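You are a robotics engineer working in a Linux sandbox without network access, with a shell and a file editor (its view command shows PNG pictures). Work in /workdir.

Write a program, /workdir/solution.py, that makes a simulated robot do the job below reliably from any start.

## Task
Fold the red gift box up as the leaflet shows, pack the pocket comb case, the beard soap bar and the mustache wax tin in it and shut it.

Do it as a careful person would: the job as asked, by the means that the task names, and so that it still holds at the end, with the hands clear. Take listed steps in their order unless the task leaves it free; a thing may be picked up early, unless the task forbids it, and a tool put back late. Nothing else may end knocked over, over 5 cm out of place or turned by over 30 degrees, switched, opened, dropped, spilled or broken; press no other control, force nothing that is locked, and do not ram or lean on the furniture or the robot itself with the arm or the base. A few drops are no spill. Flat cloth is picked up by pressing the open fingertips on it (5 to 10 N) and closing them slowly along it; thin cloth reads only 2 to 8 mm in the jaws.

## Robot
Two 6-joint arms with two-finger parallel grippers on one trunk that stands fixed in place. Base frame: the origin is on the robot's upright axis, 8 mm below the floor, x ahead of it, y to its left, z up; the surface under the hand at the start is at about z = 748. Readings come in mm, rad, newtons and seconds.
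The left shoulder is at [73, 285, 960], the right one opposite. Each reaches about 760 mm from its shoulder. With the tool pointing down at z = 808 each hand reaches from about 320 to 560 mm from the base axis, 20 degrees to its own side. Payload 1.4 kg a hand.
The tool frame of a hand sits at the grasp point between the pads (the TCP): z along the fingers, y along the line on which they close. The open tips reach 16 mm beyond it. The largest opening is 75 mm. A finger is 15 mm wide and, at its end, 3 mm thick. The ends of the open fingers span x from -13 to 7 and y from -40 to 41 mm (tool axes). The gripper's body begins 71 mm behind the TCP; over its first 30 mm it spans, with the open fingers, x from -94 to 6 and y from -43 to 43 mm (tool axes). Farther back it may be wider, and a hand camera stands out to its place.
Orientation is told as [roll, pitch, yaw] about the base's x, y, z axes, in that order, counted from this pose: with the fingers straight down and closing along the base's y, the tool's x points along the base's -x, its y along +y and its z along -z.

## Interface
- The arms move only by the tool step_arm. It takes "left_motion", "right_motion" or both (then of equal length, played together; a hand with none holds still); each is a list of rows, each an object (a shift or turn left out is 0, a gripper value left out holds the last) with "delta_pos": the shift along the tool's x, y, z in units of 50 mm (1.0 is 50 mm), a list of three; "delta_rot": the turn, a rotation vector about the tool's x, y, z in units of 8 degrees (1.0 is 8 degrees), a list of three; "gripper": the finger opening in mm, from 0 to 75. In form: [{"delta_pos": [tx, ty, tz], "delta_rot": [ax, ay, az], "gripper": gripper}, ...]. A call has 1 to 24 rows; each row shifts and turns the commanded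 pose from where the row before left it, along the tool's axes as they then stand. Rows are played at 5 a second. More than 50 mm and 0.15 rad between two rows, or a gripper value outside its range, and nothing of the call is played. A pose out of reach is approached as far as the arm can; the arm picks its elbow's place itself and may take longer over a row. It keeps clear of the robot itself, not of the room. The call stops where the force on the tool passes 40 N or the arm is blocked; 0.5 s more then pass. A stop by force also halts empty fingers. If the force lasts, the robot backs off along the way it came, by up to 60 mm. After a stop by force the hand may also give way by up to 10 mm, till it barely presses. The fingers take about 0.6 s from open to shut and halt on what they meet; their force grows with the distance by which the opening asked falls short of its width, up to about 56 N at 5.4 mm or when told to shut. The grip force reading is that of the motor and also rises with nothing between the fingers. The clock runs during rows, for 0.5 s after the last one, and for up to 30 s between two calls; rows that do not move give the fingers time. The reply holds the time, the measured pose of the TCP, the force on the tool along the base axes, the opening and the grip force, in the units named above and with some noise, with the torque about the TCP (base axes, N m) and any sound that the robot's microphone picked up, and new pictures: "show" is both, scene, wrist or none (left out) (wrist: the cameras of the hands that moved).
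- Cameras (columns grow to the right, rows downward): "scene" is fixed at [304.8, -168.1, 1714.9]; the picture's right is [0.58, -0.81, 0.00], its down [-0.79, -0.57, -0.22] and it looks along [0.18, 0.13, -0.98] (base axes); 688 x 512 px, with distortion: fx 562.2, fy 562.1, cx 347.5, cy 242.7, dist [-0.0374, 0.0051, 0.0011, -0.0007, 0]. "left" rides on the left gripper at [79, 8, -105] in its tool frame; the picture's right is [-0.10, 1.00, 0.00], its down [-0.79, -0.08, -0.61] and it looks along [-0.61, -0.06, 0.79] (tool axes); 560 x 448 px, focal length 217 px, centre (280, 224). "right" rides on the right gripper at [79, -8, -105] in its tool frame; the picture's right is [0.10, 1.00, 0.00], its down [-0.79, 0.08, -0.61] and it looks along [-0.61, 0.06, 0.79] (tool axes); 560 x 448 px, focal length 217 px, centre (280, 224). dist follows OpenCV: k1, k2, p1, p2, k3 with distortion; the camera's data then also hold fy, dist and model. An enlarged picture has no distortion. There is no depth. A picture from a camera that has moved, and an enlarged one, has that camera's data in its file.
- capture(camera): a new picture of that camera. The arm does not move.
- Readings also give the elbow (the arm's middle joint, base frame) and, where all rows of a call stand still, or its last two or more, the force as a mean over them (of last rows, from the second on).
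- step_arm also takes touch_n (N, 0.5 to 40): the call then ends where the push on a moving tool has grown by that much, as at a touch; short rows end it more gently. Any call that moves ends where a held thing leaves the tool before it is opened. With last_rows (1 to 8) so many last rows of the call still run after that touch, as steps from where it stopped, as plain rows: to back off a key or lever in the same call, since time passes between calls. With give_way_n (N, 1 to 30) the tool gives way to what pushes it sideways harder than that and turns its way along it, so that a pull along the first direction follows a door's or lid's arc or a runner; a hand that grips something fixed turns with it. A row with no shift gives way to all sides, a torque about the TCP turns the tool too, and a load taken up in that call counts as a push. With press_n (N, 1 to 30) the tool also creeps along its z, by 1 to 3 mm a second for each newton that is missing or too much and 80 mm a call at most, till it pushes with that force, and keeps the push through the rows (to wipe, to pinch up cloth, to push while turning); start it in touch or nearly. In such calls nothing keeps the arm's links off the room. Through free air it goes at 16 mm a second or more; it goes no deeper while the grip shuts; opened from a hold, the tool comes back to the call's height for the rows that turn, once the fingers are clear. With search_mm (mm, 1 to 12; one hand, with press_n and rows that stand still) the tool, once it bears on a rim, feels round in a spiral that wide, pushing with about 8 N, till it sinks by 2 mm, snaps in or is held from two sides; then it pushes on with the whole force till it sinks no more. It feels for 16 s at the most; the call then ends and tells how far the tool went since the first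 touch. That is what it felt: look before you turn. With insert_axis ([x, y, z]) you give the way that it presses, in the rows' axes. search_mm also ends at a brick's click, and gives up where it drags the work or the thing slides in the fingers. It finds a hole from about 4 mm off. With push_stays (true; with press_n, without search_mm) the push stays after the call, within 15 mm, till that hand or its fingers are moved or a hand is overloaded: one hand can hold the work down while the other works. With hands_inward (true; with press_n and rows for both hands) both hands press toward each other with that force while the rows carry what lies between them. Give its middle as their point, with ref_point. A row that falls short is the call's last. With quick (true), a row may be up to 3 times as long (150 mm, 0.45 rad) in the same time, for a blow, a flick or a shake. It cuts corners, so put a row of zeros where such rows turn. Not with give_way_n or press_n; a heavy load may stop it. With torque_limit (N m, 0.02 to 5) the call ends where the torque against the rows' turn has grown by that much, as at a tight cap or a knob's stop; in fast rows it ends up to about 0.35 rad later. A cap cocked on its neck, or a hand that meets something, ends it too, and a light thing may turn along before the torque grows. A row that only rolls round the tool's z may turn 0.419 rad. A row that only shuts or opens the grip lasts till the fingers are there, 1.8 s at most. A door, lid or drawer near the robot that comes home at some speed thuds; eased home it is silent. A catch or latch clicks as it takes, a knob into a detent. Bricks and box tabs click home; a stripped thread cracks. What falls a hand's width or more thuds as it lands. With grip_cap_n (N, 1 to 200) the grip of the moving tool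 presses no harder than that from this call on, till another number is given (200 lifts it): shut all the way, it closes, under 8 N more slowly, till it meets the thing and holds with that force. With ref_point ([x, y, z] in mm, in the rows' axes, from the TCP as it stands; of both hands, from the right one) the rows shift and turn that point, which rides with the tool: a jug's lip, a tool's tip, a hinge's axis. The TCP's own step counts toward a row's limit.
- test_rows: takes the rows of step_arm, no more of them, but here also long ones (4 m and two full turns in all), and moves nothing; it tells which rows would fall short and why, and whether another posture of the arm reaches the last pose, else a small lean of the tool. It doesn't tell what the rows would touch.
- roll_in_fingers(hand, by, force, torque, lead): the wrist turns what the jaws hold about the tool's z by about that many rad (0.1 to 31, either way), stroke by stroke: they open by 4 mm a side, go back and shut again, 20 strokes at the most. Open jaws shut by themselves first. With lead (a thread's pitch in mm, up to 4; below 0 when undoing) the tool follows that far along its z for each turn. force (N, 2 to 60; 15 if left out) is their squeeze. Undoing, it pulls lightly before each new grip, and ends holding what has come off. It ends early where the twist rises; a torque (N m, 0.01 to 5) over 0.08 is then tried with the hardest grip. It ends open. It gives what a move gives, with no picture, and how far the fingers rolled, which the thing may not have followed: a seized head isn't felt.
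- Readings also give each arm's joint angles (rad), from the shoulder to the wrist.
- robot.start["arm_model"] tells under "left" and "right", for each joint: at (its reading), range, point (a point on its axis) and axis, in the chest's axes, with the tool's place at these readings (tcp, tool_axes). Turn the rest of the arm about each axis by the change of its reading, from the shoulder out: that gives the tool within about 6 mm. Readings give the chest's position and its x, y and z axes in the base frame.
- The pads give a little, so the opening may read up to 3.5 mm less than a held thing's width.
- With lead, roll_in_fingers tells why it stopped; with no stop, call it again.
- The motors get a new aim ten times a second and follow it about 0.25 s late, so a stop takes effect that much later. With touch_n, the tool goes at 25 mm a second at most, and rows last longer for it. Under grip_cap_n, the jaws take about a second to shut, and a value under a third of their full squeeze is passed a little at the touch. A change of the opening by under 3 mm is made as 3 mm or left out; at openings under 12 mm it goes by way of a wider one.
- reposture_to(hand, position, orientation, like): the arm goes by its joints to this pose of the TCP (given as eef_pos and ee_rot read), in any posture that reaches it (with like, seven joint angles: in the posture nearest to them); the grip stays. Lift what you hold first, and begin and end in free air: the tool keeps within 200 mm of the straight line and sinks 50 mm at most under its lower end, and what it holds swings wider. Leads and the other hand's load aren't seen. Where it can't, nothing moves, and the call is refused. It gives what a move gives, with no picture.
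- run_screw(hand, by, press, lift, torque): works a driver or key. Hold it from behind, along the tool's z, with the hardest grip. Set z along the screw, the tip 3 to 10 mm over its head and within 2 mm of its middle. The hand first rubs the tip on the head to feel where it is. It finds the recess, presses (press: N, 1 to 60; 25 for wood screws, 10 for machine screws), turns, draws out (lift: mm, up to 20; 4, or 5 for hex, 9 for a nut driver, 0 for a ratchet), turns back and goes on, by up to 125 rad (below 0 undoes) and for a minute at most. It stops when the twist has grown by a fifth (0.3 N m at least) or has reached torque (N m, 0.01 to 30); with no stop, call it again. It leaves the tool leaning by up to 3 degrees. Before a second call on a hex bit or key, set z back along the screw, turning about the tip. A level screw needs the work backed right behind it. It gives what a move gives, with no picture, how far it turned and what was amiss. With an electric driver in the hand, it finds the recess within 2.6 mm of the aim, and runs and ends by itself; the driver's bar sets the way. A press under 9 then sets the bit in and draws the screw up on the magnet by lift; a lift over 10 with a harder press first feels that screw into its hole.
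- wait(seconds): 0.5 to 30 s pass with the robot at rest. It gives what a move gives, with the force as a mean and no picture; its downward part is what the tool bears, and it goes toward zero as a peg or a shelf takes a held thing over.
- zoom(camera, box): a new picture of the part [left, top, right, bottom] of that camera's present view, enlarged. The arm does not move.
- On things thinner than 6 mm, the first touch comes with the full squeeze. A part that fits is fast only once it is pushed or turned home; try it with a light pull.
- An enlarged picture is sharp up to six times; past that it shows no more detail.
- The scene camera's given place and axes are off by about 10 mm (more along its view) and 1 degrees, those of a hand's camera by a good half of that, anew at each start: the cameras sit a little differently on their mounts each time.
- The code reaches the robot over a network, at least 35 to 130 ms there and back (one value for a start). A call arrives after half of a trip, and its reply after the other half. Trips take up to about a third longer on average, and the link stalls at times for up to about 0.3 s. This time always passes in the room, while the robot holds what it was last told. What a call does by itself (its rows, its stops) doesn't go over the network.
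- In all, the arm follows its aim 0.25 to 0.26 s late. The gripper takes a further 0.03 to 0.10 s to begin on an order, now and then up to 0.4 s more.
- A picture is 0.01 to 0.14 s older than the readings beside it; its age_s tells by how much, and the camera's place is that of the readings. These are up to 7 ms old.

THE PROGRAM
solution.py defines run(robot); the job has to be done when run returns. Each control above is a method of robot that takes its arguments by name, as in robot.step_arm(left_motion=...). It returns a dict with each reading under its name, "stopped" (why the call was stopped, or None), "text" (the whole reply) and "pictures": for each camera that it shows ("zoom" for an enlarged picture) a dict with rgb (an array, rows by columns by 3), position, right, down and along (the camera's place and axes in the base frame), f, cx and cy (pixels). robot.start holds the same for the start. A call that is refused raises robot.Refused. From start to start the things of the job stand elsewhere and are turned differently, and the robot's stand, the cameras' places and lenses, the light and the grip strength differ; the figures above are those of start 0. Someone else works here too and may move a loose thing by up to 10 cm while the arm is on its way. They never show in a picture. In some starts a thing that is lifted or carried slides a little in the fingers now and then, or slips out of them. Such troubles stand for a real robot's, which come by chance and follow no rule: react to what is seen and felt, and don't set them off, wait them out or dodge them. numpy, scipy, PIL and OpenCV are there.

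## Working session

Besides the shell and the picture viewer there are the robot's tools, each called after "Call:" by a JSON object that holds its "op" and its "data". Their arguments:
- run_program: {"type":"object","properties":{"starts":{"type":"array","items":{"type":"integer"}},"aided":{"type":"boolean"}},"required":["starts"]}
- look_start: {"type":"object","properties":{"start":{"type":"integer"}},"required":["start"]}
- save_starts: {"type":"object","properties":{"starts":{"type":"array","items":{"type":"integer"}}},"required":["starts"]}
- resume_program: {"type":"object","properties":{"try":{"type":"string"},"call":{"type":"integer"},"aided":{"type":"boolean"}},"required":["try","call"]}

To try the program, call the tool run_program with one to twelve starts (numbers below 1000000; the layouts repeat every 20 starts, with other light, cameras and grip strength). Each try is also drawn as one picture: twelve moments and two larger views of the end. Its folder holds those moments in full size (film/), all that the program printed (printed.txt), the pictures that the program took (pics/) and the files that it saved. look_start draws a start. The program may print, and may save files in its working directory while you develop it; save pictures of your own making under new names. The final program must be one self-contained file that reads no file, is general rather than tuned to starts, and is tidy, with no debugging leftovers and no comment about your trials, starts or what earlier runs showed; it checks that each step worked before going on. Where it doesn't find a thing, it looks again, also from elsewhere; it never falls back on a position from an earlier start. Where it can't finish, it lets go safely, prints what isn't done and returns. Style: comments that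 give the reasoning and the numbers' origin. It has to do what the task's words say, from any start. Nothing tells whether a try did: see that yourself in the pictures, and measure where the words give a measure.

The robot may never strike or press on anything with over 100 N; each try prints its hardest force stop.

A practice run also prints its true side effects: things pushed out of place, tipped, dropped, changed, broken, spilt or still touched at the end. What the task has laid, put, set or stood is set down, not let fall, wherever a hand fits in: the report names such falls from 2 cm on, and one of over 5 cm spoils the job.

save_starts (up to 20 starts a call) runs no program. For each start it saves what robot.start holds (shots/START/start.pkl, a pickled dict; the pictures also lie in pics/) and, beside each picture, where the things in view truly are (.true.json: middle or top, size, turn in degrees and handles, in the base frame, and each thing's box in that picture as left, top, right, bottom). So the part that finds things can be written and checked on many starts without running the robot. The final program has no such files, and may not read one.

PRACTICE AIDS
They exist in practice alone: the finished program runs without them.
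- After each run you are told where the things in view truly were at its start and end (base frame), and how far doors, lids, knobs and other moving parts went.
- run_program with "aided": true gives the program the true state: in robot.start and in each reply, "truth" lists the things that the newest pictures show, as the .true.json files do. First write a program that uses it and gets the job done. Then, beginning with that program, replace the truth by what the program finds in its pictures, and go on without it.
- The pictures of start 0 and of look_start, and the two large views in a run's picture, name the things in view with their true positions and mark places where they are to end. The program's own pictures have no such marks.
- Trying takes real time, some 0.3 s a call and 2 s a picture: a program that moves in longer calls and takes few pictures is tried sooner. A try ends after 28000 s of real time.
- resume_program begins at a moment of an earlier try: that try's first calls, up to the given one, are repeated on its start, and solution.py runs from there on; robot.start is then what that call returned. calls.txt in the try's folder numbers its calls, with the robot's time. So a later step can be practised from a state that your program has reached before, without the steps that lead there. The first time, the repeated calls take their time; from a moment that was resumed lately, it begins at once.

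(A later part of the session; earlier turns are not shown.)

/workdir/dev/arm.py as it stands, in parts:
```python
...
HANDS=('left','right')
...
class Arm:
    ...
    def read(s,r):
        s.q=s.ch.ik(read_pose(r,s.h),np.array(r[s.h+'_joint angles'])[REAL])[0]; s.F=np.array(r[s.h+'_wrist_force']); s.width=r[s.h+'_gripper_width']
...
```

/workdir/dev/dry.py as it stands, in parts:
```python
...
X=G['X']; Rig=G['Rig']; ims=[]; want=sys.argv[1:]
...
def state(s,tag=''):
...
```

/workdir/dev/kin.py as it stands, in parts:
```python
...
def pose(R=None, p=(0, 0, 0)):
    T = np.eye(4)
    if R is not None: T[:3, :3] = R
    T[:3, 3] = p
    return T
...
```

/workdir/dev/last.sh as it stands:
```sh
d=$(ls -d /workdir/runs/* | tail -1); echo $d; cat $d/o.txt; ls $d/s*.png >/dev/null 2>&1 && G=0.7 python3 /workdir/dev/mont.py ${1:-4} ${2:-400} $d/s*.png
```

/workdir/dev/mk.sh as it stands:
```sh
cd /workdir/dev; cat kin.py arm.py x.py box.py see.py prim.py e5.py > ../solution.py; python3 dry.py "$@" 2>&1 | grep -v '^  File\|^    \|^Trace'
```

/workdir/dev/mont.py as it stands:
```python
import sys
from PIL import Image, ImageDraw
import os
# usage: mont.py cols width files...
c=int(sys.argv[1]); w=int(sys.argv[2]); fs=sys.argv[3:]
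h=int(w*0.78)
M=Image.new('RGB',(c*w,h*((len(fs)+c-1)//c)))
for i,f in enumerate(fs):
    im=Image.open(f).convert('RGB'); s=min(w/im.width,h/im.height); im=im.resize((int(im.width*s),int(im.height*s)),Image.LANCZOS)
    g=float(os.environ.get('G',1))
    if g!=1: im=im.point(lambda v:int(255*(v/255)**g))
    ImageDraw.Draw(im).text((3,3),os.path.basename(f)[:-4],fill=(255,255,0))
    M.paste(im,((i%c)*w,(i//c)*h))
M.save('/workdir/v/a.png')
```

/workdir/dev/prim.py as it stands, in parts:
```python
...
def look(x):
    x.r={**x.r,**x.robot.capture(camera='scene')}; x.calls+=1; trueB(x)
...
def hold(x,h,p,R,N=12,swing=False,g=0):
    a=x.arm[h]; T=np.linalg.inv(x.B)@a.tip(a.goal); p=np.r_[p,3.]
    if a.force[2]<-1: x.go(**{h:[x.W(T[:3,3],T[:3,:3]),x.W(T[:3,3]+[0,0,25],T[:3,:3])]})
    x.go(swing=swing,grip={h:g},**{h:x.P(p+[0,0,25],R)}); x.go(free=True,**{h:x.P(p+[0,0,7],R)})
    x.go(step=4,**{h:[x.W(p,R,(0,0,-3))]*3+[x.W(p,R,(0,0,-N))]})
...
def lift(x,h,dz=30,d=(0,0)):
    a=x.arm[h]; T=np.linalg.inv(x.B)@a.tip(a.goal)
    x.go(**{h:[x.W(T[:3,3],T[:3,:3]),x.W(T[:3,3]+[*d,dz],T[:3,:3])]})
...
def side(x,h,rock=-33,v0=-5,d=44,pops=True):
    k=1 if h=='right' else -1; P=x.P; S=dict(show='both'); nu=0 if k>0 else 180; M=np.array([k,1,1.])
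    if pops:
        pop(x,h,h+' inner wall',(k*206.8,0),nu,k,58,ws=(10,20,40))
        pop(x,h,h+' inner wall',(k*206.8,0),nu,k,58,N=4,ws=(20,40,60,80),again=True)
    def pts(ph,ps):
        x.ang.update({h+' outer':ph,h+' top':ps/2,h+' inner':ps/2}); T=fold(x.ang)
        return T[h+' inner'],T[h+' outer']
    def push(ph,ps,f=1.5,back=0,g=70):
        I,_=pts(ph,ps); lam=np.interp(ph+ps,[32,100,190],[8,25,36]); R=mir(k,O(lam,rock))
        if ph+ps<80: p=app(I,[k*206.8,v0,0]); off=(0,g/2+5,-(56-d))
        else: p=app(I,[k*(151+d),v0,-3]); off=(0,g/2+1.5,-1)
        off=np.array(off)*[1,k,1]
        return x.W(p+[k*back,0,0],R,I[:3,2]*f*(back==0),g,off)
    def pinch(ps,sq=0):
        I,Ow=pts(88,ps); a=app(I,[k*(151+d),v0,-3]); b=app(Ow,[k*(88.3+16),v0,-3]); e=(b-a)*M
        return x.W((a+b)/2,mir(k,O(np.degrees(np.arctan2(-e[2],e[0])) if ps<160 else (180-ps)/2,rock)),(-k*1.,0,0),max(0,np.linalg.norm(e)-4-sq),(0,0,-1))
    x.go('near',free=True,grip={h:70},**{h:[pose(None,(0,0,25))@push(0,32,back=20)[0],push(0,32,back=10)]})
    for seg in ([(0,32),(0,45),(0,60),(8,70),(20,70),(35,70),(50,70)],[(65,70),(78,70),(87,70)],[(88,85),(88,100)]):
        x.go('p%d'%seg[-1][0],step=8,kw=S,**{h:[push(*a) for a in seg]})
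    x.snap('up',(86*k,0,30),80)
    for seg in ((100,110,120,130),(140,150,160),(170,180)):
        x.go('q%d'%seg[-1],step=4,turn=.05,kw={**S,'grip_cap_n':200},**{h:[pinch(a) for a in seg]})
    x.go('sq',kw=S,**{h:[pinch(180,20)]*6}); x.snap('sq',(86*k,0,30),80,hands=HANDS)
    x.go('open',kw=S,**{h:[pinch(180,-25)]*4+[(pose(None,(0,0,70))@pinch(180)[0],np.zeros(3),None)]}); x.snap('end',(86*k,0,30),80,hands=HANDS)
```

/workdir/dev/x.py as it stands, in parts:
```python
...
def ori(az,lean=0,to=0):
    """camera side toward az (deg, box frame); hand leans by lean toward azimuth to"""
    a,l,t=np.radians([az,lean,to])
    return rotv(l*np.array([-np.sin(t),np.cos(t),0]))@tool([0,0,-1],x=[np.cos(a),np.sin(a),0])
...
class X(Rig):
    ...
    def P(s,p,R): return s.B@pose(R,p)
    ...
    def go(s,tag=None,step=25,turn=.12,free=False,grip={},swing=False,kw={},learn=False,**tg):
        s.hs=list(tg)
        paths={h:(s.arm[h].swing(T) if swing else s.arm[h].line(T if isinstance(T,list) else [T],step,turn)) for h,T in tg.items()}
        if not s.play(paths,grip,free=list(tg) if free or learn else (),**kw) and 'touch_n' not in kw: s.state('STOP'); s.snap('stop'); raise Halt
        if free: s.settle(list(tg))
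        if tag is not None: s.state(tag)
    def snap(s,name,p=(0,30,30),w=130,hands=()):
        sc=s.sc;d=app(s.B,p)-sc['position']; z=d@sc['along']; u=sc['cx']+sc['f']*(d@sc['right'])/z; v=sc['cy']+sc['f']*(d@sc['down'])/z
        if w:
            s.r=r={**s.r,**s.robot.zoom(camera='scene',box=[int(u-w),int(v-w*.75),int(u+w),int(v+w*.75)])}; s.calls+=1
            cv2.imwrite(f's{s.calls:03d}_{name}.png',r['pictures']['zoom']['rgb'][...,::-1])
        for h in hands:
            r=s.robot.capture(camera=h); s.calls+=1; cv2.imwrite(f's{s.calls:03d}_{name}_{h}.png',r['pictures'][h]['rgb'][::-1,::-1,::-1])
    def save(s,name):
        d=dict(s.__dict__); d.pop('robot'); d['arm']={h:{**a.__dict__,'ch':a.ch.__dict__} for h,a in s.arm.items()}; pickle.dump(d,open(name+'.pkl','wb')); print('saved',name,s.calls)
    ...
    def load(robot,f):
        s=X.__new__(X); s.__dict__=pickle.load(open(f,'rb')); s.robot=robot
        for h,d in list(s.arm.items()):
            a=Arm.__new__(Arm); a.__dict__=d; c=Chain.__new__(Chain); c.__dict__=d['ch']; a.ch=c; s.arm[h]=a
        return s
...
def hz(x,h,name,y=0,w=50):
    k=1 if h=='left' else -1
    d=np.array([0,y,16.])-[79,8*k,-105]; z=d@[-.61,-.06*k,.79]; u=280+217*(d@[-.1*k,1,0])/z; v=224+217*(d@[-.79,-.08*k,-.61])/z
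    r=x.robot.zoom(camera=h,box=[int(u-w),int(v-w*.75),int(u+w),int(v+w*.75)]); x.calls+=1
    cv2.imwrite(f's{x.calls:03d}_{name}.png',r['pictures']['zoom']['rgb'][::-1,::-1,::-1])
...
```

```bash
cd /workdir/dev; python3 - <<'E'
s=open('prim.py').read()
s=s.replace("(k*206.8,0),nu,k,58,ws=(10,20,40))","(k*206.8,-15),nu,k,58,ws=(10,20,40),rock=-32)").replace("(k*206.8,0),nu,k,58,N=4,ws=(20,40,60,80),again=True)","(k*206.8,-15),nu,k,58,N=4,ws=(20,40,60,80),again=True,rock=-32); x.save('b')")
i=s.index("    x.go('sq',kw=S")
s=s[:i]+'''    sh=lambda p,dz:(pose(None,(0,0,dz))@p[0],*p[1:])
    x.go('sq',kw={**S,'grip_cap_n':15},**{h:[pinch(180,20)]*6}); hz(x,HANDS[k<0],'z',w=70)
    x.go('press',step=4,kw=S,**{h:[sh(pinch(180,20),-15)]*3})
    x.go('press2',step=4,kw={**S,'grip_cap_n':40},**{h:[sh(pinch(180,20),-30)]*3}); hz(x,HANDS[k<0],'z',w=70)
    x.go(**{h:[pinch(180,20)]*2})
    x.go('open',kw=S,**{h:[pinch(180,-25)]*4+[(pose(None,(0,0,70))@pinch(180)[0],np.zeros(3),None)]}); x.snap('end',(86*k,0,30),80,hands=HANDS)
'''
open('prim.py','w').write(s)
E
cat > e5.py <<'E'
def run(robot):
    x=X.load(robot,'/workdir/runs/053_start2/a.pkl'); P=x.P; RH=ori(171,28,198)
    lift(x,'left',80); x.go(left=P([-31,-7,75],RH),grip=dict(left=0)); hold(x,'left',(-31,-7),RH,12); look(x); x.state()
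    side(x,'right'); x.save('c')
E
sh mk.sh | grep "sol\."
```

```text
(no output)
```

Call:
{"op": "resume_program", "data": {"try": "053_start2", "call": 191, "aided": true}}

```text
start 2: the program ran to its end; ended at 412 s after 44 calls; force stops 0; side effects: gift box is still touched; picture: runs/054_start2/film.png
truly, at the start (base frame, mm): red gift box middle [294.0, -11.0, 740.0], turned -96.0 degrees; pocket comb case middle [451.0, -274.0, 747.0], turned 103.0 degrees; red gift box inside top [298.0, -12.0, 741.0], turned -96.0 degrees; beard soap bar middle [376.0, -442.0, 749.0], turned -41.0 degrees; mustache wax tin middle [416.0, 338.0, 748.0], turned 178.0 degrees; red gift box front wall middle [210.0, -2.0, 740.0], turned to 0.0 degrees (shut 90.0, open 0.0); red gift box left outer wall middle [306.0, 106.0, 740.0], turned to -0.0 degrees (shut 90.0, open 0.0); red gift box left front ear middle [223.0, 107.0, 740.0], turned to -0.0 degrees (shut 90.0, open 0.0); red gift box left wall top middle [310.0, 137.0, 740.0], turned to 0.0 degrees (shut 90.0, open 0.0); red gift box right wall top middle [279.0, -159.0, 740.0], turned to 0.0 degrees (shut 90.0, open 0.0); red gift box right inner wall middle [276.0, -190.0, 740.0], turned to 0.0 degrees (shut 90.0, open 0.0); red gift box back wall middle [379.0, -20.0, 740.0], turned to -0.0 degrees (shut 90.0, open 0.0); red gift box right outer wall middle [282.0, -128.0, 740.0], turned to -0.0 degrees (shut 90.0, open 0.0); red gift box left back ear middle [389.0, 90.0, 740.0], turned to 0.0 degrees (shut 90.0, open 0.0); red gift box left inner wall middle [313.0, 167.0, 740.0], turned to 0.0 degrees (shut 90.0, open 0.0); red gift box right back ear middle [366.0, -130.0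, 740.0], turned to 0.0 degrees (shut 90.0, open 0.0)
truly, at the end (base frame, mm): red gift box middle [389.0, -2.0, 740.0], turned -88.0 degrees; pocket comb case middle [451.0, -274.0, 747.0], turned 103.0 degrees; red gift box inside top [393.0, -2.0, 741.0], turned -88.0 degrees; beard soap bar middle [376.0, -442.0, 749.0], turned -41.0 degrees; mustache wax tin middle [416.0, 338.0, 748.0], turned 178.0 degrees; red gift box right inner wall middle [392.0, -101.0, 803.0], turned to 72.8 degrees (shut 90.0, open 0.0); red gift box front wall middle [332.0, -3.0, 769.0], turned to 87.8 degrees (shut 90.0, open 0.0); red gift box right wall top middle [393.0, -126.0, 788.0], turned to 29.9 degrees (shut 90.0, open 0.0); red gift box right front ear middle [359.0, -89.0, 769.0], turned to 89.1 degrees (shut 90.0, open 0.0); red gift box back wall middle [447.0, 0.0, 769.0], turned to 87.0 degrees (shut 90.0, open 0.0); red gift box left outer wall middle [386.0, 116.0, 740.0], turned to 0.0 degrees (shut 90.0, open 0.0); red gift box right outer wall middle [392.0, -108.0, 763.0], turned to 51.6 degrees (shut 90.0, open 0.0); red gift box right lid wing middle [454.0, -102.0, 855.0], turned to -2.3 degrees (shut 90.0, open 0.0); red gift box right back ear middle [424.0, -87.0, 769.0], turned to 89.0 degrees (shut 90.0, open 0.0); red gift box left front ear middle [323.0, 106.0, 768.0], turned to -14.8 degrees (shut 90.0, open 0.0); red gift box left back ear middle [454.0, 108.0, 767.0], turned to -24.6 degrees (shut 90.0, open 0.0)
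truly, parts that move: red gift box front wall turns from 90 (shut) to 0 (open) degrees: 0 at the start, 0 to 91.8 on the way, 87.8 at the end; red gift box left outer wall turns from 90 (shut) to 0 (open) degrees: -0 at the start, -0 to 0.1 on the way, 0 at the end; red gift box left front ear turns from 90 (shut) to 0 (open) degrees: -0 at the start, -14.8 to -0 on the way, -14.8 at the end; red gift box left wall top turns from 90 (shut) to 0 (open) degrees: 0 at the start, -0.2 to 0 on the way, -0.2 at the end; red gift box right wall top turns from 90 (shut) to 0 (open) degrees: 0 at the start, 0 to 54.9 on the way, 29.9 at the end; red gift box right inner wall turns from 90 (shut) to 0 (open) degrees: 0 at the start, 0 to 138.2 on the way, 72.8 at the end; red gift box back wall turns from 90 (shut) to 0 (open) degrees: -0 at the start, -0 to 87 on the way, 87 at the end; red gift box right outer wall turns from 90 (shut) to 0 (open) degrees: -0 at the start, -0.4 to 90.5 on the way, 51.6 at the end
```

```bash
cd /workdir && sh dev/last.sh 3 500 | sed 's/Lbe=-2. //; s/Lfe=-15 //'
```

```text
/workdir/runs/054_start2
201  L[-33.8 -10.3   2.2] F[-2 -2 16] box[0 0 1] y-89 t0 Rbe=95 Rfe=93 bw=87 fw=88
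207 held R[173.  -12.9  39.7] F[ 5 -1  0] box[0 0 1] y-89 t0 Rbe=95 Rfe=93 Riw=18 Rwt=15 bw=87 fw=88
right inner wall 6 | [2.1 0.9] 0 [-9.5 34.6] 18 [ 7.8 25.6] 7
216 held R[143.  -16.3  55.4] F[ 2 -1  1] box[0 0 1] y-89 t0 Rbe=95 Rfe=93 Riw=53 Rlg=-2 Rwt=20 bw=87 fw=88
right inner wall 4 | [3.7 1. ] 6 [-39.1  51.1] 52 [ 7.9 24.6] 29
saved b 217
218 near R[248.9   2.2  15.3] F[0 1 1] box[0 0 1] y-89 t0 Rbe=95 Rfe=93 Riw=28 Rwt=8 bw=87 fw=88
219 p50 R[137.7  -2.4  75.1] F[ 1  2 -1] box[0 0 1] y-89 t0 Rbe=95 Rfe=93 Riw=53 Rlg=-2 Row=52 Rwt=18 bw=87 fw=88
220 p87 R[81.2 -4.  64.6] F[ 2 -1  1] box[0 0 1] y-89 t0 Rbe=95 Rfe=93 Riw=52 Rlg=-2 Row=90 Rwt=17 bw=87 fw=88
221 p88 R[73.1 -6.  35.4] F[1 1 2] box[0 0 1] y-89 t0 Rbe=95 Rfe=93 Riw=84 Rlg=-2 Row=90 Rwt=22 bw=87 fw=88
223 q130 R[70.9 -3.7 28. ] F[2 0 0] box[0 0 1] y-89 t0 Rbe=95 Rfe=93 Riw=111 Rlg=-2 Row=90 Rwt=20 bw=87 fw=88
224 q160 R[77.6 -3.4 20.6] F[ 2 -1  1] box[0 0 1] y-89 t0 Rbe=90 Rfe=90 Riw=138 Row=90 Rwt=19 bw=87 fw=88
225 q180 R[83.8 -3.5 18.8] F[0 1 0] box[0 0 1] y-89 t0 Rbe=90 Rfe=90 Riw=128 Row=90 Rwt=47 bw=87 fw=88
226 sq R[85.1 -3.5 18.7] F[1 0 0] box[0 0 1] y-89 t0 Rbe=90 Rfe=90 Riw=126 Row=90 Rwt=53 bw=87 fw=88
228 press R[85.3 -3.  17. ] F[ 4 -7 16] box[0 0 1] y-89 t0 Rbe=90 Rfe=90 Riw=125 Row=90 Rwt=54 bw=87 fw=88
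229 press2 R[85.1 -1.5 15.2] F[  7 -12  30] box[0 1 1] y-89 t0 Rbe=90 Rfe=90 Riw=125 Row=90 Rwt=55 bw=87 fw=88
232 open R[83.6 -5.9 87.1] F[-1  0 -1] box[0 1 1] y-88 t0 Rbe=89 Rfe=89 Riw=73 Rlg=-2 Row=52 Rwt=30 bw=87 fw=88
saved c 235
```

```bash
cd /workdir; ls -la dev; ls runs | tail -20
```

```text
total 2932
drwxr-xr-x 2 agent agent    4096 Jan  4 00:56 .
drwxr-xr-x 8 agent agent    4096 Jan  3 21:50 ..
-rw-r--r-- 1 agent agent    5921 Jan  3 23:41 arm.py
-rw-r--r-- 1 agent agent 1445664 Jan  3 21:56 body.pkl
-rw-r--r-- 1 agent agent    1467 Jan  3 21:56 body.py
-rw-r--r-- 1 agent agent    1440 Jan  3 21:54 box.py
-rw-r--r-- 1 agent agent    3831 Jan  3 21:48 cal1.py
-rw-r--r-- 1 agent agent  731359 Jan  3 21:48 cal2.pkl
-rw-r--r-- 1 agent agent    1500 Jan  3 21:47 cal2.py
-rw-r--r-- 1 agent agent    2107 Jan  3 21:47 cal3.py
-rw-r--r-- 1 agent agent  595500 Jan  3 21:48 cal4.pkl
-rw-r--r-- 1 agent agent    1200 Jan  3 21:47 cal4.py
-rw-r--r-- 1 agent agent    1796 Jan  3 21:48 cal5.py
-rw-r--r-- 1 agent agent    2345 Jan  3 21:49 cal6.py
-rw-r--r-- 1 agent agent    1235 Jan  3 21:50 cal7.py
-rw-r--r-- 1 agent agent    2830 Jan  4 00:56 dry.py
-rw-r--r-- 1 agent agent    2193 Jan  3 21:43 e1.py
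-rw-r--r-- 1 agent agent    1449 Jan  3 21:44 e2.py
-rw-r--r-- 1 agent agent    1595 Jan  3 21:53 e3.py
-rw-r--r-- 1 agent agent    1257 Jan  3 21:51 e4.py
-rw-r--r-- 1 agent agent     250 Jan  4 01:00 e5.py
-rw-r--r-- 1 agent agent     685 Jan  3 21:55 e6.py
-rw-r--r-- 1 agent agent    2182 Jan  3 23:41 fast.py
-rw-r--r-- 1 agent agent    1929 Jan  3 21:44 geo.py
-rw-r--r-- 1 agent agent    2453 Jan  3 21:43 kin.py
-rw-r--r-- 1 agent agent     156 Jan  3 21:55 last.sh
-rw-r--r-- 1 agent agent    1227 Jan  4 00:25 lay.py
-rw-r--r-- 1 agent agent     719 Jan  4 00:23 lv.py
-rw-r--r-- 1 agent agent     146 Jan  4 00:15 mk.sh
-rw-r--r-- 1 agent agent     593 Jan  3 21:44 mont.py
-rw-r--r-- 1 agent agent    1190 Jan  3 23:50 ovl.py
-rw-r--r-- 1 agent agent     966 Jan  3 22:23 p1.py
-rw-r--r-- 1 agent agent    2225 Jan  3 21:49 par.pkl
-rw-r--r-- 1 agent agent    1013 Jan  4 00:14 par2.pkl
-rw-r--r-- 1 agent agent   11048 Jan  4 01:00 prim.py
-rw-r--r-- 1 agent agent     766 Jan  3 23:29 r1.py
-rw-r--r-- 1 agent agent    1292 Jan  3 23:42 r2.py
-rw-r--r-- 1 agent agent     728 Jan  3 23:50 r3.py
-rw-r--r-- 1 agent agent    1280 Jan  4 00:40 r4.py
-rw-r--r-- 1 agent agent     784 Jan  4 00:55 r5.py
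-rw-r--r-- 1 agent agent     374 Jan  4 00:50 r6.py
-rw-r--r-- 1 agent agent     278 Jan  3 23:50 sc2.pkl
-rw-r--r-- 1 agent agent    8938 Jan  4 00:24 see.py
-rw-r--r-- 1 agent agent    1308 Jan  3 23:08 srch.py
-rw-r--r-- 1 agent agent     491 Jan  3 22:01 stiff.py
-rw-r--r-- 1 agent agent     659 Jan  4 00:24 t1.py
-rw-r--r-- 1 agent agent    1053 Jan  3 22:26 top.py
-rw-r--r-- 1 agent agent    4415 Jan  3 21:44 truthgeo.pkl
-rw-r--r-- 1 agent agent    4190 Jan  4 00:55 viz.py
-rw-r--r-- 1 agent agent    5338 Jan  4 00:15 x.py
040_start2
041_start2
042_start2
043_start2
044_start2
045_start2
046_start11
046_start13
046_start7
047_start1
047_start12
047_start14
047_start22
048_start2
049_start2
050_start2
051_start2
052_start2
053_start2
054_start2
```

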